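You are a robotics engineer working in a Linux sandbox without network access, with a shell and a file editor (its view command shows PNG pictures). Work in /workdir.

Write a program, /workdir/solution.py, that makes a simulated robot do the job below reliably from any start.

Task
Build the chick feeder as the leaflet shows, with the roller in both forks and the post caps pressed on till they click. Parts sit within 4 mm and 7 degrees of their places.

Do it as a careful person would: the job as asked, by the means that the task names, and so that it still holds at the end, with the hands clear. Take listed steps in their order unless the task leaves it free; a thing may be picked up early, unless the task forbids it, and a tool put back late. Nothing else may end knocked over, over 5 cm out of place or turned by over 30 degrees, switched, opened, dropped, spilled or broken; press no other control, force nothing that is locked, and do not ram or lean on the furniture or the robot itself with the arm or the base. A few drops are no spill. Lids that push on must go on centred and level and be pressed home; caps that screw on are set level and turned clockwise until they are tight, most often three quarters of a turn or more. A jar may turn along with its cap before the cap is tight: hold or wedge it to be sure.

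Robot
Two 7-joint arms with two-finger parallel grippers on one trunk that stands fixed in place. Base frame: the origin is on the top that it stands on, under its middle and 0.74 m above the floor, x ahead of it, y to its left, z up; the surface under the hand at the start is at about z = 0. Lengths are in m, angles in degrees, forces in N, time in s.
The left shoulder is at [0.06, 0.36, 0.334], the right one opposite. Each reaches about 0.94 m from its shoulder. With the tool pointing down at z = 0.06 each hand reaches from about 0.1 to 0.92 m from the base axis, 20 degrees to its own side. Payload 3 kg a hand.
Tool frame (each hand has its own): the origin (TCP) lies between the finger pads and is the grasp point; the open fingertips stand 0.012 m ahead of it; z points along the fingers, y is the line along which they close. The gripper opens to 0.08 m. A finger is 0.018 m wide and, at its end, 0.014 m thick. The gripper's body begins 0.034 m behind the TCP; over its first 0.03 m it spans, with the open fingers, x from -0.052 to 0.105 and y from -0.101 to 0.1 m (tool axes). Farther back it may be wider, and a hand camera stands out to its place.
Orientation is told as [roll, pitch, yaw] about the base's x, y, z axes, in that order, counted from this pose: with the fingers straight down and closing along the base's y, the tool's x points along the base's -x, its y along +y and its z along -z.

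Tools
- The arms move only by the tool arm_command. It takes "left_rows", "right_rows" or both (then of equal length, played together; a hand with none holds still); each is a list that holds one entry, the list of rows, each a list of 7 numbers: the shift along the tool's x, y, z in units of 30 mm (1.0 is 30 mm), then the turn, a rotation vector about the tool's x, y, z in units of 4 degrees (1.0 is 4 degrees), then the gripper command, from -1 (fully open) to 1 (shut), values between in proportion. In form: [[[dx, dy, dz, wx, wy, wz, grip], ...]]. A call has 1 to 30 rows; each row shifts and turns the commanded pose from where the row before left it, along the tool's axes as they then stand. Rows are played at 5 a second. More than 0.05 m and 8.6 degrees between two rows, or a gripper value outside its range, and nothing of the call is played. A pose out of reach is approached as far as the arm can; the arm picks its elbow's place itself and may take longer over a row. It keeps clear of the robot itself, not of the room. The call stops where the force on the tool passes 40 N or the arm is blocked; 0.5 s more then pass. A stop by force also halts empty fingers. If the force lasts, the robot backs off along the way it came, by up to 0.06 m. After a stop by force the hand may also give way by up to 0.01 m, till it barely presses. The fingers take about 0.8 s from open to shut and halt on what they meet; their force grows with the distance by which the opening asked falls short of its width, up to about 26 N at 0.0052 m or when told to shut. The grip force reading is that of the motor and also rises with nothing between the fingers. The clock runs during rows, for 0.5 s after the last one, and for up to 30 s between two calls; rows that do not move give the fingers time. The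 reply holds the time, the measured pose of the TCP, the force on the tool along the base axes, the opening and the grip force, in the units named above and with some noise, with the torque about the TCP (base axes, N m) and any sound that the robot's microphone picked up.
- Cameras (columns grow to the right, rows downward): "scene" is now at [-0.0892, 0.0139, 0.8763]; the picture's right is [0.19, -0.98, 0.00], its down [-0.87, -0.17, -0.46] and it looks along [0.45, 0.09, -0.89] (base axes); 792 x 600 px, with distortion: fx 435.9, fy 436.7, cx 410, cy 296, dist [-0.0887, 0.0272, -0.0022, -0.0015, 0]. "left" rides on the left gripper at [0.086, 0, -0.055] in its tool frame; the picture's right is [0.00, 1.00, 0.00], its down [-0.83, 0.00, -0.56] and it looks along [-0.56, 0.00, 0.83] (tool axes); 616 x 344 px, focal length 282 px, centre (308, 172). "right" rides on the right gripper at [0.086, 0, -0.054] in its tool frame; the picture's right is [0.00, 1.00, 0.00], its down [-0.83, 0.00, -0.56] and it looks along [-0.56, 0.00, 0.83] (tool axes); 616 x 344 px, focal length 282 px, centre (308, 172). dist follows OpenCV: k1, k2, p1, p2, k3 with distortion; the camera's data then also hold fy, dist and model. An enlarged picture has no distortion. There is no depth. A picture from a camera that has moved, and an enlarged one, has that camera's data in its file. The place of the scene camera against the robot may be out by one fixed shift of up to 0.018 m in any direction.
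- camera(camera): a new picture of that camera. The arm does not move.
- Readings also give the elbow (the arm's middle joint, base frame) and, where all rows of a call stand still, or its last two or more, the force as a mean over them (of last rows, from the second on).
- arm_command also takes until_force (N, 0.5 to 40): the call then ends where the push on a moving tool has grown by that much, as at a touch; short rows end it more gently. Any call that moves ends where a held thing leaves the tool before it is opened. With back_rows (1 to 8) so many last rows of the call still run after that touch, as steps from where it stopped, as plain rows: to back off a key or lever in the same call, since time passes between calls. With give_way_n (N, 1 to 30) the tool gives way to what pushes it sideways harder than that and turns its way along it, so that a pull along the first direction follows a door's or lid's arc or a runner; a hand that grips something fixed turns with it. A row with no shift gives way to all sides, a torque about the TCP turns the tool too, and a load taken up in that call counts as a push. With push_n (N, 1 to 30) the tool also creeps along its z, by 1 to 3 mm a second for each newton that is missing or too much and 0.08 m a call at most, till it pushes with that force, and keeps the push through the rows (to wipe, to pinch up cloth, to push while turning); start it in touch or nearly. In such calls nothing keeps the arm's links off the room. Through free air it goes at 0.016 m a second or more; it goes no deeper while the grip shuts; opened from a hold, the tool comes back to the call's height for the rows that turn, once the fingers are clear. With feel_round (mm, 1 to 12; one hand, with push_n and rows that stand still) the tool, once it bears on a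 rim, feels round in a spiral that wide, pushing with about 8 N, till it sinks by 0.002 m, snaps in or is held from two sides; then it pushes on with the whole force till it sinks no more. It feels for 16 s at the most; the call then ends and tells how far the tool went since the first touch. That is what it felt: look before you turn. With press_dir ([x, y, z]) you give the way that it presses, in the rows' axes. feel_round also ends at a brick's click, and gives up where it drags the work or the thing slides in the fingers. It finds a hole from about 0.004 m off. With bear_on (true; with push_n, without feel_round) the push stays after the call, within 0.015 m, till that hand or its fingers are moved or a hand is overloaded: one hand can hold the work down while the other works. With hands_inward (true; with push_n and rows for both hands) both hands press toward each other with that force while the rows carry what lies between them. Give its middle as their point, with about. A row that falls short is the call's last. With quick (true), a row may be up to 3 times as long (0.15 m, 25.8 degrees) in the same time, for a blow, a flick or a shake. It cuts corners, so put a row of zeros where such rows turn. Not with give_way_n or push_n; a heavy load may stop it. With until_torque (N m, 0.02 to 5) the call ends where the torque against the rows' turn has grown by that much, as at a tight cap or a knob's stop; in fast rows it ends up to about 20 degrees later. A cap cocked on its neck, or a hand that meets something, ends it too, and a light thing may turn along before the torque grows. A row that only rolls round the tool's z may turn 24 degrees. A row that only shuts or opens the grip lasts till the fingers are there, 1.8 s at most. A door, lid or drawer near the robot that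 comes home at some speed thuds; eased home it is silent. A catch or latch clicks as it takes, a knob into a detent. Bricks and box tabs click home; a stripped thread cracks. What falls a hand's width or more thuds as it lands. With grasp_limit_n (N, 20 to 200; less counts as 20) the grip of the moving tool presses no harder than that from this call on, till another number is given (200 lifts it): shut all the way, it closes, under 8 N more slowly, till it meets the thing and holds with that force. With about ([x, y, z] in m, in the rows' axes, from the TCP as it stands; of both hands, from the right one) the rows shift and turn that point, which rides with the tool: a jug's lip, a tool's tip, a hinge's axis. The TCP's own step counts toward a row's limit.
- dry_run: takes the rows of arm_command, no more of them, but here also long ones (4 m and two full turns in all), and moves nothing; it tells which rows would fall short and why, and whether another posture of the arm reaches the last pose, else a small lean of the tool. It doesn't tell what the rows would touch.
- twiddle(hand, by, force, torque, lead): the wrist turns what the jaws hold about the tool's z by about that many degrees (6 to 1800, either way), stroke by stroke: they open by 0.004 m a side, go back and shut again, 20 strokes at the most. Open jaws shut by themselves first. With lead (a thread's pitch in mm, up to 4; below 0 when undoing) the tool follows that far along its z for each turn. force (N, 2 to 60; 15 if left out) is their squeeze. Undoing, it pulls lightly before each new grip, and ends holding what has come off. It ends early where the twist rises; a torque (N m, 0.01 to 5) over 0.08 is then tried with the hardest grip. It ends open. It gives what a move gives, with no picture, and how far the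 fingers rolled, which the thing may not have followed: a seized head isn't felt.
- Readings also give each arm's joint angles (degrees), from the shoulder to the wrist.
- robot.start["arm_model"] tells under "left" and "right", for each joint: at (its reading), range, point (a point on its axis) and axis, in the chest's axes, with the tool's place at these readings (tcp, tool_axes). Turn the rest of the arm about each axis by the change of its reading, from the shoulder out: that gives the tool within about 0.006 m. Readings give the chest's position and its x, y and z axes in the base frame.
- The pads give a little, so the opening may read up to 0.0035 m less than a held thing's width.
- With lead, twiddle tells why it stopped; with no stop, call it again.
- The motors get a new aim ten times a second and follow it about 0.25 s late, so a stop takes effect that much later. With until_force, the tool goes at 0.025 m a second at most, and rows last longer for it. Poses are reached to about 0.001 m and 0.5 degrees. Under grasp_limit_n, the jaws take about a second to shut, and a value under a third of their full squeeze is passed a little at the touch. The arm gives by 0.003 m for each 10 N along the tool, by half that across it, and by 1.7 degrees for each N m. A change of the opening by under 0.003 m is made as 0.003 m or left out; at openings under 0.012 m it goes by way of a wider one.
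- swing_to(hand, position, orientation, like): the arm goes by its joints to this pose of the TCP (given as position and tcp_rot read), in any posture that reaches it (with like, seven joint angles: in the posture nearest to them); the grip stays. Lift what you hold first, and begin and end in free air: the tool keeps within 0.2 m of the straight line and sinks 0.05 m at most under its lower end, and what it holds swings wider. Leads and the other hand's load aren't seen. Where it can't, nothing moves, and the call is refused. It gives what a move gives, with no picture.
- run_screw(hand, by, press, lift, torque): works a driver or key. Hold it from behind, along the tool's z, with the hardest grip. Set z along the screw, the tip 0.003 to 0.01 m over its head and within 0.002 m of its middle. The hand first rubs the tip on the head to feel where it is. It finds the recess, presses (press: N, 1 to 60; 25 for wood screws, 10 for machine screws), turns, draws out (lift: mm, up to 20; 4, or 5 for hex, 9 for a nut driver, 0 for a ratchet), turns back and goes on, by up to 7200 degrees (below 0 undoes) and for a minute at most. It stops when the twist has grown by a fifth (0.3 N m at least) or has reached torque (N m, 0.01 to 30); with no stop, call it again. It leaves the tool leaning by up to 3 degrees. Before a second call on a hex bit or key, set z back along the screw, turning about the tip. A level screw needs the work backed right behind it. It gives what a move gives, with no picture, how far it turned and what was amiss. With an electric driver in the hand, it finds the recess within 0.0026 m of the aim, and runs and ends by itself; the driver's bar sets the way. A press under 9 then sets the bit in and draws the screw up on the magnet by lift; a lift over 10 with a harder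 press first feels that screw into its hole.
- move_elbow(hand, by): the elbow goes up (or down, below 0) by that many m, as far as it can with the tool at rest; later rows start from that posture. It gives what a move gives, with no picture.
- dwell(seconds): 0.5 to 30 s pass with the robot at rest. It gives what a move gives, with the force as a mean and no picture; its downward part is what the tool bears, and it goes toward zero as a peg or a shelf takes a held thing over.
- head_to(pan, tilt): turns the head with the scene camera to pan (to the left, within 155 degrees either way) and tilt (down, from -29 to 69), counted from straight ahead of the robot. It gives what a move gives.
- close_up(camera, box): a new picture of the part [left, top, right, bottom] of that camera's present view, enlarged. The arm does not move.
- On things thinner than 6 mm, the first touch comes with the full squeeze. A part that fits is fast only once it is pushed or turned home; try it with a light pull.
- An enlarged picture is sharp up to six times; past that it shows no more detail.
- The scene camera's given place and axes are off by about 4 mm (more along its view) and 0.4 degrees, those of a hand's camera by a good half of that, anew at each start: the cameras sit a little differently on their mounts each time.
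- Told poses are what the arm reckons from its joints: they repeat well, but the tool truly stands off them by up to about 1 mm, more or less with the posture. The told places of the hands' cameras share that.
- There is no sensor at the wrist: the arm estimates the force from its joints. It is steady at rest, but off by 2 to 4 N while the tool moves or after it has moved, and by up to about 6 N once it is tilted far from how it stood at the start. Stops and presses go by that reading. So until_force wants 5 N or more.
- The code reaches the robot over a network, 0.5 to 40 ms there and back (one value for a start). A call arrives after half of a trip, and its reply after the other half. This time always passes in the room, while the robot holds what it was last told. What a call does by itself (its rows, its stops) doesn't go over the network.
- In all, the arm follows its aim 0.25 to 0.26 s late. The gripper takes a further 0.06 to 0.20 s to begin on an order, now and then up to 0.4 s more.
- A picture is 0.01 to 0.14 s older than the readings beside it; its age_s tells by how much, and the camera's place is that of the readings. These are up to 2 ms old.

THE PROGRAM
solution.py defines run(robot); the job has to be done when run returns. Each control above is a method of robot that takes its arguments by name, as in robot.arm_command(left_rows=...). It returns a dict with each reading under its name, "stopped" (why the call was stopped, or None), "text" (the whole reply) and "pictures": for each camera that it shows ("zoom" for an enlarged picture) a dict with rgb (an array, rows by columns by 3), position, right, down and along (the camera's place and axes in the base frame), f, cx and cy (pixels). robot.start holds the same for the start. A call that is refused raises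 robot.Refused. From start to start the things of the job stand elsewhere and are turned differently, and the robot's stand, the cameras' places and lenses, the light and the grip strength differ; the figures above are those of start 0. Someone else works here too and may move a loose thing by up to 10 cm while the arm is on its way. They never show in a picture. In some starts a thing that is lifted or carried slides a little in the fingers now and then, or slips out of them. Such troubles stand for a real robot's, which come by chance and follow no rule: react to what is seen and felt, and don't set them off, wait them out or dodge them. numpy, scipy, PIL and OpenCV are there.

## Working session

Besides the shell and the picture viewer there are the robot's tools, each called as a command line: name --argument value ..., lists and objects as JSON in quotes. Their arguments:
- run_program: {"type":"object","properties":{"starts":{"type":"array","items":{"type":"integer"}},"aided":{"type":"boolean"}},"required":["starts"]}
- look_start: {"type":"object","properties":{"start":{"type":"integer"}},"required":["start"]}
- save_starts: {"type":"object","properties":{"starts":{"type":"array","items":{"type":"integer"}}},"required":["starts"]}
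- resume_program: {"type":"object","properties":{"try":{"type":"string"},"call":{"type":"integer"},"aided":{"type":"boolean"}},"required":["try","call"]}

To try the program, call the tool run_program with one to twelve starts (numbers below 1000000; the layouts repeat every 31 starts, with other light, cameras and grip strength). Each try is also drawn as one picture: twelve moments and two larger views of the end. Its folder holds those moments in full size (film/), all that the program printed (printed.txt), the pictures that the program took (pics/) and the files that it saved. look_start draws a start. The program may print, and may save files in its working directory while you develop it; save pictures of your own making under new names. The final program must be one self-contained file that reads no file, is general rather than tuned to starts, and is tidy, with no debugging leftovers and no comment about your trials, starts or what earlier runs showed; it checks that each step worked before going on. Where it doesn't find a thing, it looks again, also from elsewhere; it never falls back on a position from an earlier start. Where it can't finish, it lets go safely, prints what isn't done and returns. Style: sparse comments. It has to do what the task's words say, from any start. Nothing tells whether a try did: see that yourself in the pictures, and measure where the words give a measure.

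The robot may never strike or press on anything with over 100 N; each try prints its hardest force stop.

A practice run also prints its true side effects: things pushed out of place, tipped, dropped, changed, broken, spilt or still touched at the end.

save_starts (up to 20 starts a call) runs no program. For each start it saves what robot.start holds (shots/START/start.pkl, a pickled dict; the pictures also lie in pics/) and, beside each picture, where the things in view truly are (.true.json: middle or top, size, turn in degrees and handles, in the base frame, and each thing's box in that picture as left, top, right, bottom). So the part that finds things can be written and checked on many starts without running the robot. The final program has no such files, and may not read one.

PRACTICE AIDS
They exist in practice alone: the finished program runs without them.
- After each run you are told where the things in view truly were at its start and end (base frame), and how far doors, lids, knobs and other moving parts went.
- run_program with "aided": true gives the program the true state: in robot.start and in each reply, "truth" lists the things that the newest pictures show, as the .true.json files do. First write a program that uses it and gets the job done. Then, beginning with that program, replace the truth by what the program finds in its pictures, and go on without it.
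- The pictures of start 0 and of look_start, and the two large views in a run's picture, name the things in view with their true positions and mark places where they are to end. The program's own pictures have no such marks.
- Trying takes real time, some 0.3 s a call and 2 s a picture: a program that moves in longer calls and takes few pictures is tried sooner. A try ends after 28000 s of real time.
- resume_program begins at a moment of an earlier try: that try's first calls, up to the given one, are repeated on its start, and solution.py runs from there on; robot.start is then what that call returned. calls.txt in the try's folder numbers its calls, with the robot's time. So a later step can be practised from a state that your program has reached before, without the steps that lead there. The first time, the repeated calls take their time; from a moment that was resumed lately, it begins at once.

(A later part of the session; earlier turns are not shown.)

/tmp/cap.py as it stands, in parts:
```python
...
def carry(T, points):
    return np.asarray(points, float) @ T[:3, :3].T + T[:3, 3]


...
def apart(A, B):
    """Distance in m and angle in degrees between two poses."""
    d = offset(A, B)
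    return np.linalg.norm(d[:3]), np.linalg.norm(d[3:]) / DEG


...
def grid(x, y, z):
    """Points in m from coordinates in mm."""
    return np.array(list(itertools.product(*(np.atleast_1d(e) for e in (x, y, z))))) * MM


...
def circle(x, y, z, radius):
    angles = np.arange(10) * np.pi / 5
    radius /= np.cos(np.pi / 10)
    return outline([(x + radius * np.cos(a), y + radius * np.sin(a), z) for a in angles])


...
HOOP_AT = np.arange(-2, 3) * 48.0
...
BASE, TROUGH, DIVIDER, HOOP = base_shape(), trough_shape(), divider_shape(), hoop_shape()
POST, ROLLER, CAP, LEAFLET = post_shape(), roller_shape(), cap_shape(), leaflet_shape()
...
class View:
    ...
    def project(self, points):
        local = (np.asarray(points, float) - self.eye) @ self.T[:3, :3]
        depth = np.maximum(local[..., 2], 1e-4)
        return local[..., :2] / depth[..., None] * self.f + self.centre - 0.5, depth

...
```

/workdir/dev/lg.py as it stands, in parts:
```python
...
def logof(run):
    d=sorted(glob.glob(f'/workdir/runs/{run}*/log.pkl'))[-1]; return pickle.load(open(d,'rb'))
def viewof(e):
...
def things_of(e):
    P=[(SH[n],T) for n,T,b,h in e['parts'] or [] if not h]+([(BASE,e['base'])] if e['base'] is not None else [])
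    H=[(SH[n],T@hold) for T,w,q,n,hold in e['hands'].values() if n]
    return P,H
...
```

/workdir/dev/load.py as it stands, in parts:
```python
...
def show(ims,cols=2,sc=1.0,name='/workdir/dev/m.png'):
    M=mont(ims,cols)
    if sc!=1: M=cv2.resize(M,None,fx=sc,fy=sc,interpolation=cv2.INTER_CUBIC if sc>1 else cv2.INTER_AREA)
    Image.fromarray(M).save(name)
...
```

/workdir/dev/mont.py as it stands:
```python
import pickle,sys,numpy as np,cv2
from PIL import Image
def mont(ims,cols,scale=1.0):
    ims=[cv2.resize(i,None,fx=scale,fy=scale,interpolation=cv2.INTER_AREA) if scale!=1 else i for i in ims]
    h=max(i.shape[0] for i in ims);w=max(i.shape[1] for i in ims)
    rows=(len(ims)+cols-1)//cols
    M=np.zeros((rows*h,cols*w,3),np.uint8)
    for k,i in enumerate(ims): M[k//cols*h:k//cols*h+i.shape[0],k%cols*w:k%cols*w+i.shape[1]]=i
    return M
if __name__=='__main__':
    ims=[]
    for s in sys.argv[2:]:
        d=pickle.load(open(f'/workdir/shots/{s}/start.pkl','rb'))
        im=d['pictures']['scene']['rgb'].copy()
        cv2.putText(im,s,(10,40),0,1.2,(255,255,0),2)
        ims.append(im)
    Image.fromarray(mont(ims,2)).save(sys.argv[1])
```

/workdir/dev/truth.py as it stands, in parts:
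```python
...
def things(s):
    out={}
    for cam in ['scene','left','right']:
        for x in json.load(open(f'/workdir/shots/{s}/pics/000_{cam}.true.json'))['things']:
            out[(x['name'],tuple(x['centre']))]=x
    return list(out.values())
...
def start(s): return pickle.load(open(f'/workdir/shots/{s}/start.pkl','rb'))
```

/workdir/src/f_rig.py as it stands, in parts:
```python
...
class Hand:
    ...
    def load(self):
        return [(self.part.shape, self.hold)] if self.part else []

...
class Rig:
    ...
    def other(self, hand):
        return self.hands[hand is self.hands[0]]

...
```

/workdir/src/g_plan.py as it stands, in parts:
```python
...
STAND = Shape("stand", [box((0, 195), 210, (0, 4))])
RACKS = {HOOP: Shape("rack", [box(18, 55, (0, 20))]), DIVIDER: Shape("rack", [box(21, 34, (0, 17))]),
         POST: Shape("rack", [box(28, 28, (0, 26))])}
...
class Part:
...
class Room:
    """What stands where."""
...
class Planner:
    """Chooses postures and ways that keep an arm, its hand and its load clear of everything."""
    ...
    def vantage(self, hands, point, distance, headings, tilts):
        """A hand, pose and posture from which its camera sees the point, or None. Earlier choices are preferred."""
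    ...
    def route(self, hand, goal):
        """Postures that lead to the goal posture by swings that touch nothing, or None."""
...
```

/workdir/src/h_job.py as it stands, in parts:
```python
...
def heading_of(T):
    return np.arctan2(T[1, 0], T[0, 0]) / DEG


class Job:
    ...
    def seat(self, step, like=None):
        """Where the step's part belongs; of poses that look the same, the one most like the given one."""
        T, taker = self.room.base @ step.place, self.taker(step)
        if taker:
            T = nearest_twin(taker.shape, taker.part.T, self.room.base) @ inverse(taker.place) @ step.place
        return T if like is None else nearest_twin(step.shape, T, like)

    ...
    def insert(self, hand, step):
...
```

```bash
cd /workdir; for s in 5 10; do echo == $s; grep -E "PICK|sight|held|measure|enter|watch|!!|BUILT" runs/024_start$s/log.txt | awk '/PICK/{buf=""} {buf=buf"\n"$0} /does not go in/{print buf; exit}' | cut -c1-190 | head -19; done
```

```text
== 5

#237 t=288 PICK hoop left cost 0.5 tool [0.0 0.0 93.7][0.0 -0.0 -90.0] part [367.1 -336.6 3.8][-0.1 -2.0 90.3]
  sight pic 86 0.72 0.76 [-2.96 0.83 -0.18][0.78 0.03 -1.02] err[-0.9 -1.1 -0.4] tilt 3
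  sight pic 87 0.74 0.74 [1.20 1.08 -0.51][0.40 -0.39 0.91] err[-0.0 -0.3 -1.0] tilt 3
  sight pic 88 0.70 0.74 [0.20 -0.29 0.04][-0.24 -0.18 -0.03] err[0.0 -0.4 -0.9] tilt 3
  sight pic 89 0.80 0.77 [0.02 0.09 0.08][0.02 -0.08 0.15] err[-0.0 -0.4 -0.8] tilt 3
  held [3.8] hold vs nominal [0.73 -0.27 -0.32][0.03 0.15 0.08]
  measure pic 90 sup [0.78 0.00] [75 78 78] dhold [1.81 0.14 -1.66][0.11 -1.24 0.01] vs seat [1.96 0.40 60.52][0.03 -1.38 -0.22] dbase [-0.01 -0.08 -0.15] err[0.8 -0.8 -2.2] tilt 1
  measure pic 92 sup [0.76 0.00] [76 76 75] dhold [0.23 -0.38 0.01][-0.22 -0.11 -0.27] vs seat [-0.03 -0.11 25.39][-0.10 -0.19 -0.50] dbase [0.16 -0.00 0.12] err[1.0 -0.2 -2.1] tilt 2
  enter 0 False -0.7
  measure pic 94 sup [0.75 0.00] [75 77 78] dhold [-0.00 0.14 0.02][0.14 0.04 -0.06] vs seat [-0.12 -0.41 27.95][0.05 -0.15 -0.05] dbase [-0.31 -0.16 -0.13] err[0.6 -0.8 -2.7] tilt 2
  measure pic 96 sup [0.75 0.00] [75 75 76] dhold [0.07 0.01 -0.03][0.00 -0.02 -0.04] vs seat [-0.03 0.14 26.01][0.05 -0.17 -0.09] dbase [0.18 0.26 0.11] err[0.9 -1.0 -2.5] tilt 2
  enter 1 False -0.6
  measure pic 98 sup [0.76 0.00] [76 76 76] dhold [0.25 0.24 -0.04][0.18 -0.08 -0.11] vs seat [-0.12 0.00 28.10][0.24 -0.25 -0.20] dbase [0.14 -0.12 0.07] err[0.8 -1.4 -2.4] tilt 2
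  watch 0 t=324
  measure pic 100 sup [0.76 0.00] [76 76 74] dhold [0.36 0.02 -0.10][0.02 -0.13 -0.09] vs seat [0.22 -0.64 26.07][0.26 -0.38 -0.31] dbase [-0.08 0.17 0.03] err[1.0 -0.9 -2.4] tilt 2
  enter 2 False -0.8
  measure pic 102 sup [0.72 0.29] [71 71 72] dhold [-0.31 0.50 -0.08][0.36 0.09 -0.20] vs seat [-0.84 0.44 27.51][0.61 0.22 -0.01] dbase [-0.18 0.31 -0.02] err[1.2 -0.8 -3.0] tilt 2
  measure pic 104 sup [0.72 0.38] [71 73 74] dhold [-0.20 0.02 0.07][0.03 0.06 -0.08] vs seat [-0.07 -0.18 26.13][0.14 0.27 -0.16] dbase [0.34 -0.20 0.05] err[1.4 -1.2 -2.3] tilt 2
== 10

#233 t=265 PICK hoop left cost 0.6 tool [0.0 0.0 93.7][0.0 -0.0 -90.0] part [412.7 -276.8 3.3][-0.3 -3.4 90.0]
  sight pic 86 0.64 0.69 [0.88 -2.67 0.25][-0.09 0.14 0.20] err[-1.5 -0.2 -0.5] tilt 3
  sight pic 87 0.59 0.68 [1.08 -0.24 0.40][-0.23 -0.67 0.17] err[-1.0 -0.2 -0.1] tilt 3
  sight pic 88 0.54 0.63 [0.69 0.43 -0.10][0.27 -0.36 -0.28] err[-0.6 -0.0 -0.3] tilt 3
  sight pic 89 0.59 0.63 [0.39 0.32 -0.22][0.13 -0.14 -0.11] err[-0.4 0.2 -0.5] tilt 3
  held [3.8] hold vs nominal [-0.42 0.63 -0.28][-0.06 -0.01 0.10]
  measure pic 90 sup [0.70 0.82] [70 72 73] dhold [-1.49 -0.38 0.78][0.10 0.91 0.15] vs seat [-1.65 -2.02 62.92][-0.16 0.76 0.13] dbase [0.95 0.53 -0.12] err[-1.0 -0.3 0.7] tilt 1
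  measure pic 92 sup [0.68 0.87] [71 66 71] dhold [0.02 1.10 0.05][0.83 -0.01 0.32] vs seat [0.28 1.40 25.98][0.77 0.16 0.54] dbase [0.27 0.05 -0.12] err[-0.3 0.4 0.6] tilt 1
  enter 0 False 0.9
  measure pic 94 sup [0.69 0.87] [71 71 70] dhold [0.58 0.91 0.01][0.52 -0.27 0.29] vs seat [1.34 0.06 27.55][0.79 -0.32 0.21] dbase [0.16 0.14 0.04] err[-0.5 0.2 0.2] tilt 0
  measure pic 96 sup [0.67 0.90] [70 70 71] dhold [-0.08 -0.07 -0.01][-0.13 0.02 0.11] vs seat [0.12 -0.19 26.22][-0.35 0.11 -0.12] dbase [-0.29 -0.13 -0.09] err[-0.7 -0.3 0.8] tilt 1
  enter 1 False 1.3
  measure pic 98 sup [0.67 0.87] [70 71 71] dhold [0.29 -0.17 0.02][-0.11 -0.15 -0.03] vs seat [-0.09 -0.37 27.72][0.05 0.05 -0.13] dbase [0.02 0.02 0.02] err[-0.9 0.2 0.3] tilt 0
  watch 0 t=306
  measure pic 100 sup [0.65 0.90] [69 69 71] dhold [-0.13 0.23 -0.07][0.09 -0.01 0.08] vs seat [0.09 -0.32 25.49][0.13 -0.05 -0.14] dbase [0.05 0.27 -0.04] err[-0.8 0.5 1.0] tilt 0
  enter 2 False 1.2
  measure pic 102 sup [0.68 0.87] [71 71 72] dhold [0.25 -0.12 0.09][-0.05 -0.12 -0.08] vs seat [-0.05 -0.28 27.52][0.09 -0.08 -0.12] dbase [0.14 -0.45 -0.04] err[-0.8 0.1 0.0] tilt 0
  measure pic 104 sup [0.69 0.90] [72 72 73] dhold [-0.15 0.08 -0.02][0.08 0.04 0.04] vs seat [0.07 -0.23 25.68][0.16 -0.14 -0.07] dbase [-0.12 0.22 0.12] err[-0.9 0.3 1.3] tilt 0
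```

```bash
cd /workdir; for s in 3 4 6 7 9; do echo == $s; grep -E "PICK (cap|roller|div|trough)|FETCH|fetched|!!|REVIEWED|REFUSED" runs/024_start$s/log.txt | cut -c1-170 | uniq | head -24; done
```

```text
== 3
#31 t=64 PICK trough left cost 4.1 tool [-35.0 0.0 26.0][0.0 -0.0 180.0] part [118.6 -49.4 0.6][-0.2 0.0 80.4]
  !! Moved the trough lies otherwise than it seemed
  REVIEWED t=74 pic 23 [('trough', '[117 -47 -1]'), ('divider', '[235 -356 4]'), ('divider', '[234 -305 4]'), ('post', '[331 337 3]'), ('post', '[331 260 4]'), ('roller',
#46 t=74 PICK trough left cost 5.1 tool [-35.0 0.0 27.9][0.0 15.0 180.0] part [116.5 -46.8 -0.9][-0.1 0.2 80.3]
#71 t=100 PICK divider left cost 2.7 tool [0.0 0.0 52.0][0.0 -0.0 -90.0] part [233.8 -304.6 4.4][-0.0 0.0 -89.4]
#104 t=134 PICK divider left cost 6.7 tool [0.0 0.0 54.9][-0.0 30.0 90.0] part [234.6 -355.8 4.0][-0.0 0.0 -88.0]
#455 t=477 PICK roller right cost 0.6 tool [0.0 0.0 3.0][0.0 -0.0 0.0] part [202.0 188.1 15.3][0.0 0.1 -174.4]
  !! Trouble the fingers met something beside the roller
  REVIEWED t=494 pic 175 [('roller', '[199 184 19]'), ('cap', '[481 -252 -0]'), ('cap', '[33 -156 -0]')] missing []
#477 t=494 PICK roller right cost 0.8 tool [0.0 0.0 3.0][0.0 -0.0 180.0] part [199.0 184.4 18.9][0.0 -0.3 -174.5]
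  !! Trouble the fingers met something beside the roller
  REVIEWED t=517 pic 186 [('roller', '[199 184 19]'), ('cap', '[481 -252 -0]'), ('cap', '[33 -156 -0]')] missing []
#500 t=517 PICK roller right cost 2.2 tool [0.0 0.0 4.9][0.0 15.0 180.0] part [198.6 184.1 19.1][0.1 -0.8 -174.5]
  !! Trouble the fingers met something beside the roller
  REVIEWED t=538 pic 197 [('roller', '[199 184 19]'), ('cap', '[481 -252 -0]'), ('cap', '[33 -156 -0]')] missing []
#524 t=538 PICK roller right cost 2.8 tool [-30.0 0.0 3.0][0.0 -0.0 0.0] part [198.8 184.4 19.5][0.1 -0.4 -174.4]
#559 t=577 PICK cap left cost 2.4 tool [0.0 0.0 15.0][0.0 -0.0 -110.0] part [481.3 -251.9 -0.4][0.0 -0.0 127.1]
#598 t=619 PICK cap left cost 2.6 tool [0.0 0.0 16.9][0.0 15.0 180.0] part [33.0 -156.4 -0.1][0.1 -0.0 -97.4]
  !! Trouble there is no clear way for the left arm
  REVIEWED t=628 pic 227 [('cap', '[33 -156 -0]')] missing []
#607 t=628 PICK cap left cost 3.9 tool [0.0 0.0 16.9][0.0 15.0 160.0] part [33.0 -156.4 -0.1][0.1 -0.0 -97.4]
  !! Trouble there is no clear way for the left arm
  REVIEWED t=632 pic 234 [('cap', '[33 -156 -0]')] missing []
#615 t=632 PICK cap left cost 3.9 tool [0.0 0.0 16.9][0.0 15.0 -160.0] part [33.0 -156.4 -0.1][0.1 -0.0 -97.4]
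== 4
FETCH cap [491.7 -83.7 -0.5][-0.0 0.0 -72.4]
#37 t=74 PICK cap right cost 1.2 tool [0.0 0.0 15.0][0.0 -0.0 90.0] part [491.7 -83.7 -0.5][-0.0 0.0 -72.4]
  fetched True [590.0 -440.0 0.3][0.0 -0.3 -72.3]
#55 t=104 PICK trough right cost 6.7 tool [-70.0 0.0 27.9][0.0 15.0 180.0] part [121.4 -20.8 3.5][0.3 0.0 -105.0]
#87 t=135 PICK divider left cost 1.0 tool [0.0 0.0 52.0][0.0 -0.0 90.0] part [283.9 -252.9 4.0][-0.0 -0.0 -89.4]
#118 t=172 PICK divider left cost 1.2 tool [0.0 0.0 52.0][0.0 -0.0 90.0] part [284.0 -303.5 4.2][-0.0 -0.0 -89.1]
#384 t=448 PICK roller right cost 2.7 tool [0.0 0.0 4.9][0.0 15.0 180.0] part [343.3 237.4 16.1][-0.0 -0.5 -0.0]
#421 t=484 PICK cap right cost 0.3 tool [0.0 0.0 15.0][0.0 -0.0 0.0] part [590.0 -440.0 0.3][0.0 -0.3 -72.3]
#465 t=532 PICK cap right cost 4.4 tool [0.0 0.0 16.9][-0.0 15.0 90.0] part [262.8 -479.3 -1.3][0.0 0.0 -100.5]
  !! Moved the cap lies otherwise than it seemed
  REVIEWED t=544 pic 161 [('cap', '[263 -481 -2]')] missing []
FETCH cap [263.5 -481.5 -1.9][0.0 0.1 -100.7]
  fetched False [263.5 -481.5 -1.9][0.0 0.1 -100.7]
  !! Trouble no cap was found that can be taken
  REVIEWED t=544 pic 168 [('cap', '[263 -481 -2]')] missing []
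FETCH cap [263.5 -481.5 -1.9][0.0 0.1 -100.7]
  fetched False [263.5 -481.5 -1.9][0.0 0.1 -100.7]
  !! Trouble no cap was found that can be taken
  REVIEWED t=544 pic 175 [('cap', '[263 -481 -2]')] missing []
FETCH cap [263.5 -481.5 -1.9][0.0 0.1 -100.7]
  fetched False [263.5 -481.5 -1.9][0.0 0.1 -100.7]
  !! Trouble no cap was found that can be taken
  REVIEWED t=544 pic 182 [('cap', '[263 -481 -2]')] missing []
FETCH cap [263.5 -481.5 -1.9][0.0 0.1 -100.7]
== 6
FETCH cap [224.8 -342.2 -0.4][0.0 -0.0 -174.6]
#69 t=126 PICK cap left cost 7.8 tool [0.0 0.0 16.9][0.0 15.0 142.0] part [224.8 -342.2 -0.4][0.0 -0.0 -174.6]
  !! Moved the cap has been moved
  REVIEWED t=154 pic 42 [('trough', '[165 -140 -0]'), ('divider', '[279 -498 4]'), ('divider', '[279 -448 4]'), ('post', '[374 105 3]'), ('post', '[374 180 3]'), ('roller
FETCH cap [89.0 -563.5 -0.9][-0.0 -0.0 -55.2]
#86 t=154 PICK cap right cost 7.0 tool [0.0 0.0 16.9][0.0 -15.0 -110.0] part [89.0 -563.5 -0.9][-0.0 -0.0 -55.2]
  !! Moved the cap lies otherwise than it seemed
  REVIEWED t=184 pic 50 [('trough', '[165 -140 -0]'), ('divider', '[279 -498 4]'), ('divider', '[279 -448 4]'), ('post', '[374 105 3]'), ('post', '[374 180 3]'), ('roller
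FETCH cap [88.9 -562.1 -2.3][-0.1 -0.2 -56.7]
  fetched False [88.9 -562.1 -2.3][-0.1 -0.2 -56.7]
#101 t=184 PICK trough left cost 0.6 tool [0.0 0.0 26.0][0.0 -0.0 180.0] part [165.4 -139.6 -0.1][-0.1 -0.0 76.3]
FETCH cap [88.9 -562.1 -2.3][-0.1 -0.2 -56.7]
  fetched False [88.9 -562.1 -2.3][-0.1 -0.2 -56.7]
#127 t=220 PICK divider right cost 5.0 tool [0.0 0.0 53.9][0.0 15.0 -90.0] part [279.4 -498.0 3.8][-0.0 -0.0 90.1]
  !! Trouble the divider cannot be brought to its place
  REVIEWED t=263 pic 71 [('divider', '[550 -600 1]'), ('divider', '[279 -448 4]'), ('post', '[374 105 3]'), ('post', '[374 180 3]'), ('roller', '[340 35 15]'), ('cap', '[
FETCH cap [88.9 -562.1 -2.3][-0.1 -0.2 -56.7]
  fetched False [88.9 -562.1 -2.3][-0.1 -0.2 -56.7]
#158 t=263 PICK divider right cost 1.1 tool [0.0 0.0 52.0][0.0 -0.0 0.0] part [550.1 -599.5 0.8][-0.3 0.1 150.3]
  !! Moved the divider has been moved
  REVIEWED t=326 pic 90 [('divider', '[279 -448 4]'), ('post', '[374 105 3]'), ('post', '[374 180 3]'), ('roller', '[340 35 15]'), ('cap', '[89 -562 -2]'), ('cap', '[247 
FETCH cap [88.9 -562.1 -2.3][-0.1 -0.2 -56.7]
  fetched False [88.9 -562.1 -2.3][-0.1 -0.2 -56.7]
#193 t=326 PICK divider left cost 2.7 tool [0.0 0.0 53.9][0.0 -15.0 -90.0] part [297.7 -426.6 3.8][0.0 0.0 14.7]
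== 7
#30 t=56 PICK trough left cost 2.7 tool [0.0 0.0 27.9][0.0 15.0 0.0] part [177.3 58.7 -1.2][0.2 0.2 -58.3]
#61 t=100 PICK divider left cost 0.8 tool [0.0 0.0 52.0][0.0 -0.0 -90.0] part [276.7 -99.4 4.3][0.0 0.1 89.2]
#94 t=136 PICK divider left cost 1.0 tool [0.0 0.0 52.0][0.0 -0.0 -90.0] part [276.5 -148.8 4.2][0.0 -0.0 89.3]
#372 t=420 PICK roller right cost 2.9 tool [0.0 0.0 4.9][0.0 15.0 0.0] part [341.0 385.9 14.5][-0.0 -0.1 180.0]
  !! Trouble there is no clear way for the right arm
  REVIEWED t=424 pic 133 [('roller', '[341 386 15]'), ('cap', '[197 -212 -0]'), ('cap', '[368 -314 -0]')] missing []
#381 t=424 PICK roller right cost 3.8 tool [30.0 0.0 3.0][0.0 -0.0 0.0] part [341.0 385.9 14.5][-0.0 -0.1 180.0]
  !! Trouble there is no clear way for the right arm
  REVIEWED t=424 pic 140 [('roller', '[341 386 15]'), ('cap', '[197 -212 -0]'), ('cap', '[368 -314 -0]')] missing []
#388 t=424 PICK roller right cost 3.8 tool [30.0 -0.0 3.0][0.0 -0.0 180.0] part [341.0 385.9 14.5][-0.0 -0.1 180.0]
  !! Trouble there is no clear way for the right arm
  REVIEWED t=424 pic 147 [('roller', '[341 386 15]'), ('cap', '[197 -212 -0]'), ('cap', '[368 -314 -0]')] missing []
#395 t=424 PICK roller right cost 3.8 tool [0.0 0.0 4.9][0.0 -15.0 180.0] part [341.0 385.9 14.5][-0.0 -0.1 180.0]
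  !! Trouble there is no clear way for the right arm
  REVIEWED t=424 pic 154 [('roller', '[341 386 15]'), ('cap', '[197 -212 -0]'), ('cap', '[368 -314 -0]')] missing []
#402 t=424 PICK roller left cost 5.2 tool [0.0 0.0 4.9][0.0 15.0 0.0] part [341.0 385.9 14.5][-0.0 -0.1 180.0]
  !! Trouble there is no clear way for the left arm
== 9
FETCH cap [64.7 -71.2 -0.4][-0.1 -0.0 122.7]
#31 t=56 PICK cap right cost 18.2 tool [-7.4 9.5 17.9][0.0 30.0 -142.0] part [64.7 -71.2 -0.4][-0.1 -0.0 122.7]
  !! Trouble the cap was not gripped well
  REVIEWED t=89 pic 25 [('trough', '[173 3 1]'), ('divider', '[280 -250 4]'), ('divider', '[280 -200 4]'), ('post', '[378 433 4]'), ('post', '[378 357 4]'), ('roller', '[
FETCH cap [64.0 -71.6 -1.0][-0.0 0.1 122.7]
#55 t=89 PICK cap right cost 22.3 tool [-17.5 -2.9 17.9][-0.0 30.0 -128.0] part [64.0 -71.6 -1.0][-0.0 0.1 122.7]
  !! Moved the cap has been moved
  REVIEWED t=113 pic 35 [('trough', '[173 3 1]'), ('divider', '[280 -250 4]'), ('divider', '[280 -200 4]'), ('post', '[378 433 4]'), ('post', '[378 357 4]'), ('roller', '
#74 t=113 PICK trough left cost 4.6 tool [35.0 0.0 27.9][0.0 15.0 0.0] part [172.8 2.6 1.4][0.2 -0.0 -78.3]
#103 t=143 PICK divider left cost 0.9 tool [0.0 0.0 52.0][0.0 -0.0 -90.0] part [280.5 -199.9 3.9][0.0 0.0 90.1]
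#135 t=177 PICK divider left cost 0.9 tool [0.0 0.0 52.0][0.0 -0.0 -90.0] part [279.8 -249.7 3.9][0.0 0.1 89.9]
#403 t=458 PICK roller right cost 2.8 tool [0.0 0.0 4.9][0.0 15.0 180.0] part [343.7 288.2 15.1][0.0 -0.0 -0.2]
#440 t=494 PICK cap left cost 3.4 tool [0.0 0.0 16.9][0.0 -15.0 90.0] part [60.9 -81.7 -0.4][0.0 -0.1 35.8]
  !! Trouble there is no clear way for the left arm
  #460 REFUSED swing_to {'hand': 'left', 'position': [0.15438520806040562, -0.04548968887933169, 0.30718015465034976], 'orientation': [12.0967977978538, -14.8159998157041
  !! Trouble the left arm cannot swing there: it found no way there; nothing moved
  REVIEWED t=542 pic 169 [('cap', '[245 -430 -0]'), ('cap', '[190 0 6]')] missing []
#475 t=542 PICK cap right cost 0.4 tool [0.0 0.0 15.0][0.0 -0.0 0.0] part [190.4 0.2 6.3][0.1 -0.2 35.1]
#521 t=590 PICK cap left cost 4.2 tool [0.0 0.0 16.9][0.0 -15.0 70.0] part [244.6 -429.8 -0.4][0.0 -0.0 169.2]
  !! Moved the cap lies otherwise than it seemed
  REVIEWED t=607 pic 187 [('cap', '[245 -429 -2]')] missing []
FETCH cap [244.8 -429.0 -2.0][0.1 0.1 170.2]
  fetched False [244.8 -429.0 -2.0][0.1 0.1 170.2]
  !! Trouble no cap was found that can be taken
```

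```bash
cd /workdir/dev; cat load.py truth.py | head -70; cat > z1.py <<'E'
from lg import *
# z1.py RUN idx... : crops round the held part's tips, plain and with overlay
L=logof(sys.argv[1]); ims=[]
for k in sys.argv[2:]:
    e=L[int(k)]; v=viewof(e); P,H=things_of(e); sh,T=H[0]
    px=v.project(carry(T,sh.corners))[0]; lo=np.maximum(px.min(0)-30,0).astype(int); hi=np.minimum(px.max(0)+30,v.size).astype(int)
    z=520/(hi-lo).max()
    crop=cv2.resize(v.rgb[lo[1]:hi[1],lo[0]:hi[0]],None,fx=z,fy=z,interpolation=cv2.INTER_CUBIC)
    def mark(p,c):
        q=(v.project(p)[0]+0.5-lo)*z
        for a in np.atleast_2d(q): cv2.circle(crop,tuple(np.int32(a)),2,c,-1)
    mark(carry(T,grid(0,(-41,41),2.5)),(255,0,255)); mark(carry(e['base'],grid(HOOP_AT,(-41,41),0)),(255,0,0))
    ims.append(crop)
h=max(i.shape[0] for i in ims); out=np.hstack([np.pad(i,((0,h-i.shape[0]),(0,4),(0,0))) for i in ims]); cv2.imwrite('m.png',out[...,::-1])
E
python3 z1.py 024_start10 92 93 96 97
```

```text
import glob,os,pickle,numpy as np,cv2
from PIL import Image
_src=sorted(glob.glob('/workdir/src/*.py'))
for _f in _src: exec(compile(open(_f).read(),_f,'exec'),globals())
from mont import mont
np.set_printoptions(precision=3,suppress=True,linewidth=170)
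def draw(view,shape,T,others=(),im=None,col=(255,0,255),gain=1.0):
    im=np.clip(view.rgb*float(gain),0,255).astype(np.uint8) if im is None else im
    e=Edges(shape,T,[view],spread(0.1,0.01),others)
    if len(e.points):
        px,_=view.project(e.points)
        for p in px: cv2.circle(im,(int(round(p[0]*16)),int(round(p[1]*16))),12,col,-1,cv2.LINE_AA,4)
    return im
def show(ims,cols=2,sc=1.0,name='/workdir/dev/m.png'):
    M=mont(ims,cols)
    if sc!=1: M=cv2.resize(M,None,fx=sc,fy=sc,interpolation=cv2.INTER_CUBIC if sc>1 else cv2.INTER_AREA)
    Image.fromarray(M).save(name)
def fmt(T):
    return '%s %s'%(np.round(T[:3,3]*1000,2),np.round(Rotation.from_matrix(T[:3,:3]).as_euler('xyz',degrees=True),2))
def sd(C): return np.round(np.sqrt(np.diag(C))/np.r_[[MM]*3,[DEG]*3],2)
from load import *
import json
def things(s):
    out={}
    for cam in ['scene','left','right']:
        for x in json.load(open(f'/workdir/shots/{s}/pics/000_{cam}.true.json'))['things']:
            out[(x['name'],tuple(x['centre']))]=x
    return list(out.values())
def placed(th):
    out=[]
    for x in th:
        c=x['centre'];n=x['name'];y=x['yaw']
        if n=='feeder base': out.append((BASE,pose((c[0],c[1],0.038))@spin(z=y)))
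        if n=='feed trough': out.append((TROUGH,pose((c[0],c[1],c[2]-0.02))@spin(z=y)))
        if n=='wire hoop': out.append((HOOP,pose(c)@spin(z=90)@spin(y=-3)@shift(z=-0.047)))
        if n=='trough divider': out.append((DIVIDER,pose((c[0],c[1],c[2]-0.029))@spin(z=y)))
        if n=='forked post': out.append((POST,pose((c[0],c[1],c[2]-0.073))@spin(z=y)))
        if n=='guard roller': out.append((ROLLER,pose(c)@spin(z=y)))
        if n=='post cap': out.append((CAP,pose((c[0],c[1],c[2]-0.009))@spin(z=y)))
    if not any(s is BASE for s,_ in out):
        p=max((T for s,T in out if s is POST),key=lambda T:T[1,3]); out.append((BASE,pose((p[0,3]+0.01,p[1,3]-0.39,0.038))@spin(z=90)))
    return out
def start(s): return pickle.load(open(f'/workdir/shots/{s}/start.pkl','rb'))
```

View /workdir/dev/m.png

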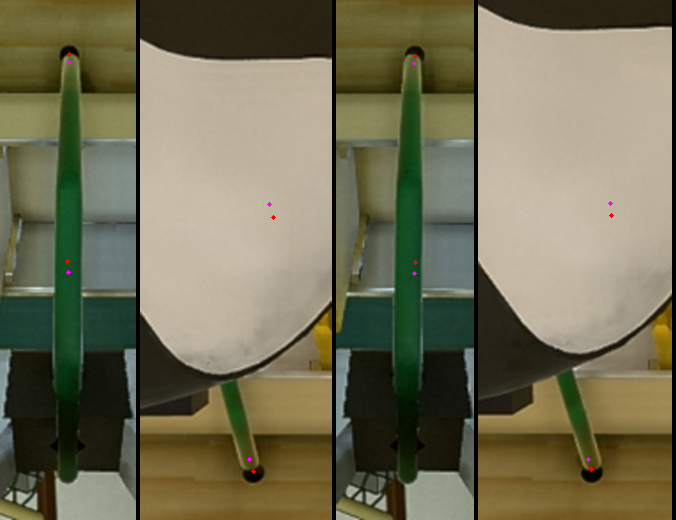

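```bash
cd /workdir/dev; cat > off.py <<'E'
from lg import *
import re
class FakeRobot:
    Refused=Exception
    def __init__(s,st): s.start=st
ALL={s.name:s for s in (BASE,TROUGH,DIVIDER,HOOP,POST,ROLLER,CAP,LEAFLET,STAND)}; ALL.update({'rack '+k.name:v for k,v in RACKS.items()})
def job_at(run,pic,L=None):
    """the job as it stood at that logged picture"""
    L=L or logof(run); e=L[pic]; d=sorted(glob.glob(f'/workdir/runs/{run}*/log.pkl'))[-1][:-7]
    calls=sorted(int(re.findall(r'state_(\d+)',f)[0]) for f in glob.glob(d+'state_*.pkl')); c=max([x for x in calls if x<=e['call']] or calls[:1])
    st=pickle.load(open(d+'state_%d.pkl'%c,'rb'))
    j=Job(FakeRobot(start(0))); rig=j.rig; j.room=r=Room(rig.trunk,st['low'],st['high']); j.planner=Planner(rig,r); r.base=e['base']; r.fixed=[(ALL[n],T) for n,T in st['fixed']]
    for n,T,b,h in e['parts']:
        p=Part(ALL[n],T); p.built,p.held=b,h; r.parts.append(p)
        if b: min((s for s in j.steps if s.shape is p.shape),key=lambda s:apart(r.base@s.place,T)[0]).part=p
    for h in rig.hands:
        h.T,h.width,h.q,n,h.hold=e['hands'][h.name]; h.aim=h.T
        h.part=next((p for p in r.parts if p.held and p.shape.name==n),None)
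    vars(rig.mounts).update(st['mounts']); rig.balance=st['balance']
    return j
E
cat > t20.py <<'E'
from off import *
for run,pic in (('024_start10',98),('024_start8',106),('024_start5',98)):
    j=job_at(run,pic); hand=next(h for h in j.rig.hands if h.part); o=j.rig.other(hand)
    step=min((s for s in j.steps if s.shape is HOOP),key=lambda s:apart(j.seat(s),hand.T@hand.hold)[0])
    print(run,hand.name,fmt(hand.T),hand.q,'table',j.room.low,j.room.high)
    side = heading_of(hand.T) + 90
    headings = [side + turned + half for turned in (0, 20, -20, 40, -40) for half in (0, 180)]
    point = carry(j.seat(step), (0, 0, step.entry))
    for d in (0.3,0.36):
        f=j.planner.vantage([o],point,d,headings,(-25,-15,-35)); print(d,f and (fmt(f[1]),f[2].round()), f and j.planner.route(o,f[2]))
E
python3 t20.py; python3 - <<'E'
import sys; sys.path.insert(0,'/workdir/dev')
from lg import *
L=logof('024_start10'); v=viewof(L[0]); show([v.rgb],1,1.0)
E
```

```text
024_start10 left [384.6 137.3 135.9] [-178.7    0.4  179.4] [ 13.9  -3.5  21.2 158.1   5.   24.1  29.9] table [-0.091 -0.55 ] [0.799 0.742]
0.3 None None
0.36 None None
024_start8 left [385.2 136.8 136.1] [-179.     1.3  179.1] [ 14.4  -3.6  20.7 158.5   3.5  23.2  31. ] table [-0.089 -0.562] [0.831 0.752]
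0.3 None None
0.36 None None
024_start5 left [335.1 -10.1 138.7] [ 180.    -1.  -179.5] [ 38.4   6.   14.5 144.6  -1.4  30.1  54.5] table [-0.145 -0.663] [0.748 0.644]
0.3 None None
0.36 None None
```

View /workdir/dev/m.png

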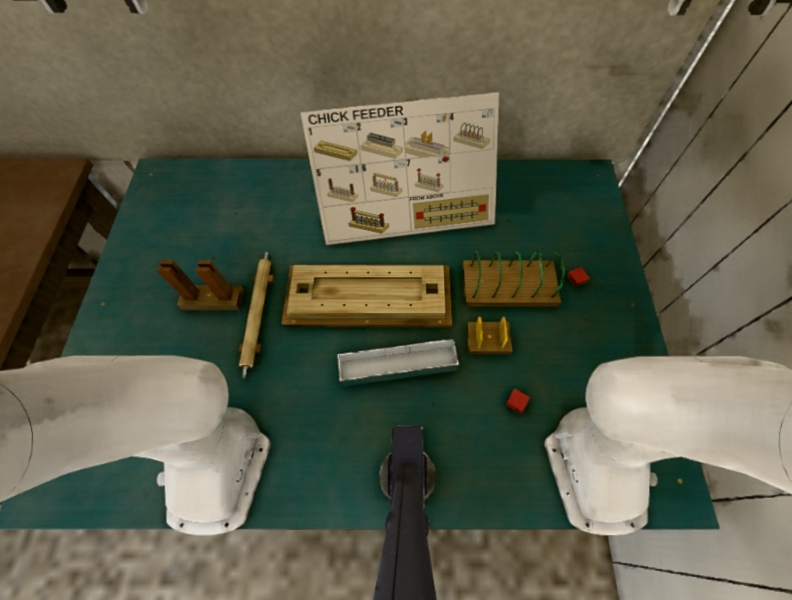

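```bash
cd /workdir; grep -l Dropped runs/*/log.txt; grep -c "held" runs/*/log.txt | awk -F: '{s+=$2} END{print "picks",s}'; grep -h "Moved the .* has been" runs/*/log.txt | sort | uniq -c; for s in 1 2 3 4 5 6 7 8 9 10; do echo -n "$s: "; awk '/held/{f=1;next} f&&/measure/{match($0,/dhold \[[^]]*\]\[[^]]*\]/); x=substr($0,RSTART+6,RLENGTH-6); gsub(/[][]/," ",x); split(x,a," "); d=sqrt(a[1]^2+a[2]^2+a[3]^2); r=sqrt(a[4]^2+a[5]^2+a[6]^2); printf "%.1f/%.1f ",d,r; f=0}' runs/024_start$s/log.txt; echo; done; sed -n '/PICK roller/,/REVIEWED/p' runs/024_start3/log.txt | head -14 | cut -c1-200; ls runs/024_start3
```

```text
picks 130
      2   !! Moved the cap has been moved
      5   !! Moved the divider has been moved
      9   !! Moved the hoop has been moved
      2   !! Moved the post has been moved
      1   !! Moved the roller has been moved
      1   !! Moved the trough has been moved
1: 0.5/0.2 2.0/0.2 1.8/1.4 0.1/0.1 0.1/0.0 2.2/2.0 1.9/0.3 1.6/0.8 2.9/1.3 0.7/0.3 0.8/0.4 1.0/0.4 1.3/0.3 4.0/0.4 0.3/0.2 
2: 0.5/0.2 2.4/0.6 1.9/0.3 0.8/0.7 0.5/0.6 0.7/0.4 3.0/0.7 5.0/0.9 1.1/0.4 1.1/0.3 2.5/0.8 2.1/1.1 0.6/0.1 
3: 0.5/0.4 2.1/1.4 0.2/0.1 0.1/0.3 1.7/0.3 0.6/0.3 1.6/1.2 1.4/0.3 1.2/0.9 7.6/0.7 1.2/0.1 3.1/0.1 0.7/0.6 
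4: 1.0/0.3 1.8/0.3 1.9/0.1 1.5/0.6 0.5/0.5 0.9/0.5 0.8/0.7 0.4/0.2 0.7/0.2 0.9/0.3 0.7/0.2 0.8/0.4 
5: 0.6/0.2 1.7/0.7 1.1/0.5 4.3/2.2 0.5/0.2 2.5/1.2 1.9/1.4 4.9/2.1 
6: 0.8/0.3 2.0/0.5 
7: 0.5/0.7 0.9/0.6 1.4/0.6 1.5/1.5 3.1/2.2 1.1/0.6 0.5/0.5 0.6/0.4 0.6/0.2 1.0/0.3 0.9/0.4 1.1/0.4 
8: 0.5/0.2 2.0/0.3 2.0/0.5 5.2/2.4 0.2/0.3 1.2/1.5 3.1/0.3 3.1/1.3 
9: 0.4/0.3 1.5/0.6 1.7/1.6 1.9/0.8 0.5/0.4 1.1/0.5 1.0/0.7 0.6/0.3 1.3/0.5 0.6/0.2 0.6/0.8 2.1/1.0 
10: 0.3/0.2 1.7/0.9 1.5/0.6 0.9/0.3 0.6/0.2 0.5/0.3 1.7/0.9 0.8/0.5 
#455 t=477 PICK roller right cost 0.6 tool [0.0 0.0 3.0][0.0 -0.0 0.0] part [202.0 188.1 15.3][0.0 0.1 -174.4]
  sight pic 165 0.78 0.79 [-2.18 -3.47 1.10][-0.01 0.01 -0.29] err[-0.1 -0.3 -0.6] tilt 1
  sight pic 167 0.88 0.74 [-0.88 -0.25 2.56][-0.07 0.40 0.15] err[-1.0 -0.6 1.9] tilt 1
  #466 t=486 arm_c r {'until_force': 7} [198.6 184.9 26.3] F [0.4, 1.0, 1.6] w 0.0434 stopped in row 9 (right hand): the force on the tool changed by as much as was asked; the commanded  
  !! Trouble the fingers met something beside the roller
  REVIEWED t=494 pic 175 [('roller', '[199 184 19]'), ('cap', '[481 -252 -0]'), ('cap', '[33 -156 -0]')] missing []
#477 t=494 PICK roller right cost 0.8 tool [0.0 0.0 3.0][0.0 -0.0 180.0] part [199.0 184.4 18.9][0.0 -0.3 -174.5]
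  sight pic 176 0.79 0.73 [-0.15 -0.18 0.17][-0.05 0.34 0.09] err[-1.2 -0.8 2.1] tilt 1
  sight pic 178 0.89 0.68 [-0.24 -0.11 -0.03][-0.04 0.17 -0.02] err[-1.4 -0.9 2.1] tilt 1
  #489 t=509 arm_c r {'until_force': 7} [198.5 183.4 26.2] F [1.0, 1.2, 2.8] w 0.0446 stopped in row 9 (right hand): the force on the tool changed by as much as was asked; the commanded  
  !! Trouble the fingers met something beside the roller
  REVIEWED t=517 pic 186 [('roller', '[199 184 19]'), ('cap', '[481 -252 -0]'), ('cap', '[33 -156 -0]')] missing []
#500 t=517 PICK roller right cost 2.2 tool [0.0 0.0 4.9][0.0 15.0 180.0] part [198.6 184.1 19.1][0.1 -0.8 -174.5]
  sight pic 187 0.94 0.69 [0.10 0.48 0.24][0.02 -0.25 0.06] err[-1.3 -0.4 2.3] tilt 1
calls.txt
film
film.png
log.pkl
log.txt
pics
printed.txt
solution.py
state_104.pkl
state_138.pkl
state_174.pkl
state_220.pkl
state_256.pkl
state_31.pkl
state_345.pkl
state_393.pkl
state_426.pkl
state_455.pkl
state_46.pkl
state_477.pkl
state_500.pkl
state_524.pkl
state_559.pkl
state_598.pkl
state_607.pkl
state_615.pkl
state_622.pkl
state_632.pkl
state_71.pkl
```

```bash
cd /workdir/dev; python3 lg.py 024_start3 2o 0.8 164 165 166 167
```

```text
(no output)
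```

View /workdir/dev/m.png

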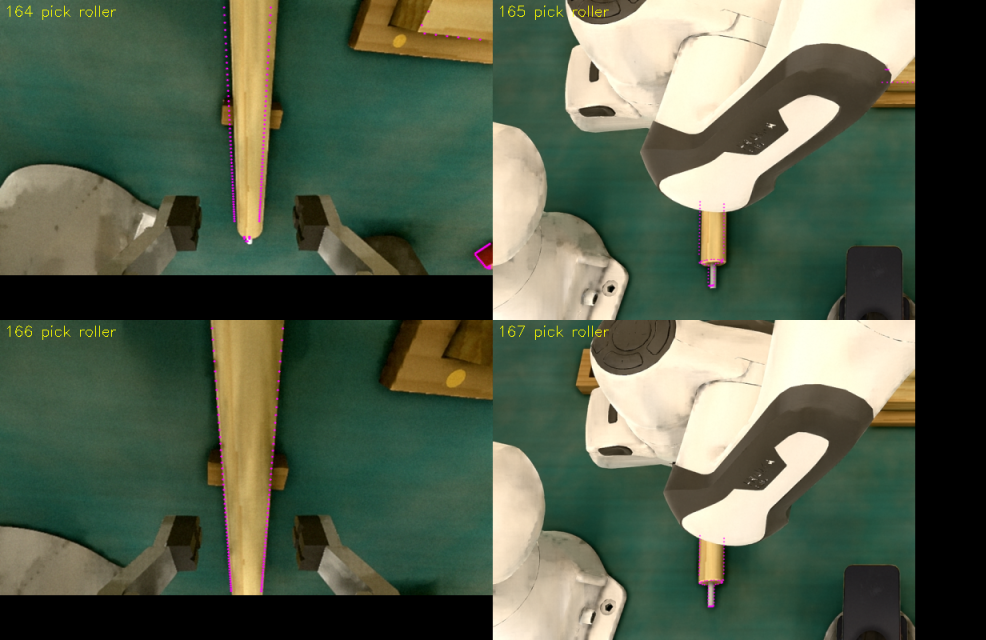

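```bash
cd /workdir/dev; cat > t21.py <<'E'
from truth import *
ims=[]
for s in range(31):
    th=things(s); r=[x for x in th if x['name']=='guard roller']; b=[x for x in th if x['name']=='feeder base']
    oth=set(x['name'] for x in th)-{'guard roller','feeder base','feed trough','wire hoop','trough divider','forked post','post cap'}
    if not r: print(s,'hidden'); continue
    r=r[0]; print(s,r['centre'],r['yaw'],r.get('tilt'),b and b[0]['centre'],[ (x['name'],x['centre'],x['yaw']) for x in th if x['name'] in oth and 'leaf' not in x['name']][:2])
E
python3 t21.py | cut -c1-150; python3 - <<'E'
import sys; sys.path.insert(0,'/workdir/dev')
from lg import *
L=logof('024_start3'); v=viewof(L[0]); px=v.project([(0.2,0.19,0)])[0][0].astype(int); im=v.rgb[px[1]-110:px[1]+110,px[0]-110:px[0]+160]; v2=viewof(L[169]); print(L[169]['cam'],L[169]['tag']); show([im,viewof(L[168]).rgb[px[1]-110:px[1]+110,px[0]-110:px[0]+160]],2,1.6)
E
```

```text
0 [0.34, 0.335, 0.017] 0.0 0 [0.385, 0.09, 0.019] []
1 [0.34, 0.335, 0.017] 0.0 0 [0.385, 0.09, 0.019] []
2 [0.285, 0.372, 0.013] 90.0 0 [0.385, -0.01, 0.019] []
3 [0.2, 0.185, 0.017] -174.0 1 [0.335, -0.06, 0.019] []
4 [0.34, 0.235, 0.017] 0.0 0 [0.385, -0.01, 0.019] []
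5 [0.29, 0.235, 0.017] 0.0 0 [0.335, -0.01, 0.019] []
6 [0.34, 0.035, 0.017] 0.0 0 [0.385, -0.21, 0.019] []
7 [0.34, 0.385, 0.017] 0.0 0 [0.385, 0.14, 0.019] []
8 [0.525, 0.197, 0.013] -82.0 0 [0.385, 0.09, 0.019] []
9 [0.34, 0.285, 0.017] 0.0 0 [0.385, 0.04, 0.019] []
10 [0.34, 0.335, 0.017] 0.0 0 [0.385, 0.09, 0.019] []
11 [0.34, 0.235, 0.017] 0.0 0 [0.385, -0.01, 0.019] []
12 [0.34, 0.335, 0.017] 0.0 0 [0.385, 0.09, 0.019] []
13 [0.127, -0.142, 0.013] 87.0 0 [0.385, -0.21, 0.019] []
14 [0.253, 0.259, 0.013] -99.0 0 [0.385, 0.19, 0.019] []
15 [0.172, 0.158, 0.013] -102.0 0 [0.385, -0.11, 0.019] []
16 [0.086, 0.143, 0.013] -27.0 0 [0.335, -0.06, 0.019] []
17 [0.504, 0.026, 0.013] -98.0 0 [0.385, -0.01, 0.019] []
18 [0.265, 0.171, 0.013] -95.0 0 [0.385, 0.19, 0.019] []
19 [0.528, 0.249, 0.013] 89.0 0 [0.385, -0.01, 0.019] []
20 [0.34, 0.335, 0.017] 0.0 0 [0.385, 0.09, 0.019] []
21 [0.34, 0.335, 0.017] 0.0 0 [0.385, 0.09, 0.019] []
22 [0.34, 0.435, 0.017] 0.0 0 [0.385, 0.19, 0.019] []
23 [0.34, 0.335, 0.017] 0.0 0 [0.385, 0.09, 0.019] []
24 [0.34, 0.335, 0.017] 0.0 0 [0.385, 0.09, 0.019] []
25 [0.256, 0.52, 0.013] 118.0 0 [0.385, 0.19, 0.019] []
26 [0.227, 0.429, 0.013] 78.0 0 [0.385, 0.09, 0.019] []
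27 [0.34, 0.335, 0.017] 0.0 0 [0.385, 0.09, 0.019] []
28 [0.34, 0.335, 0.017] 0.0 0 [0.385, 0.09, 0.019] []
29 [0.287, 0.465, 0.013] -95.0 0 [0.385, 0.09, 0.019] []
30 [0.297, 0.27, 0.013] -94.0 0 [0.385, -0.11, 0.019] []
scene review
```

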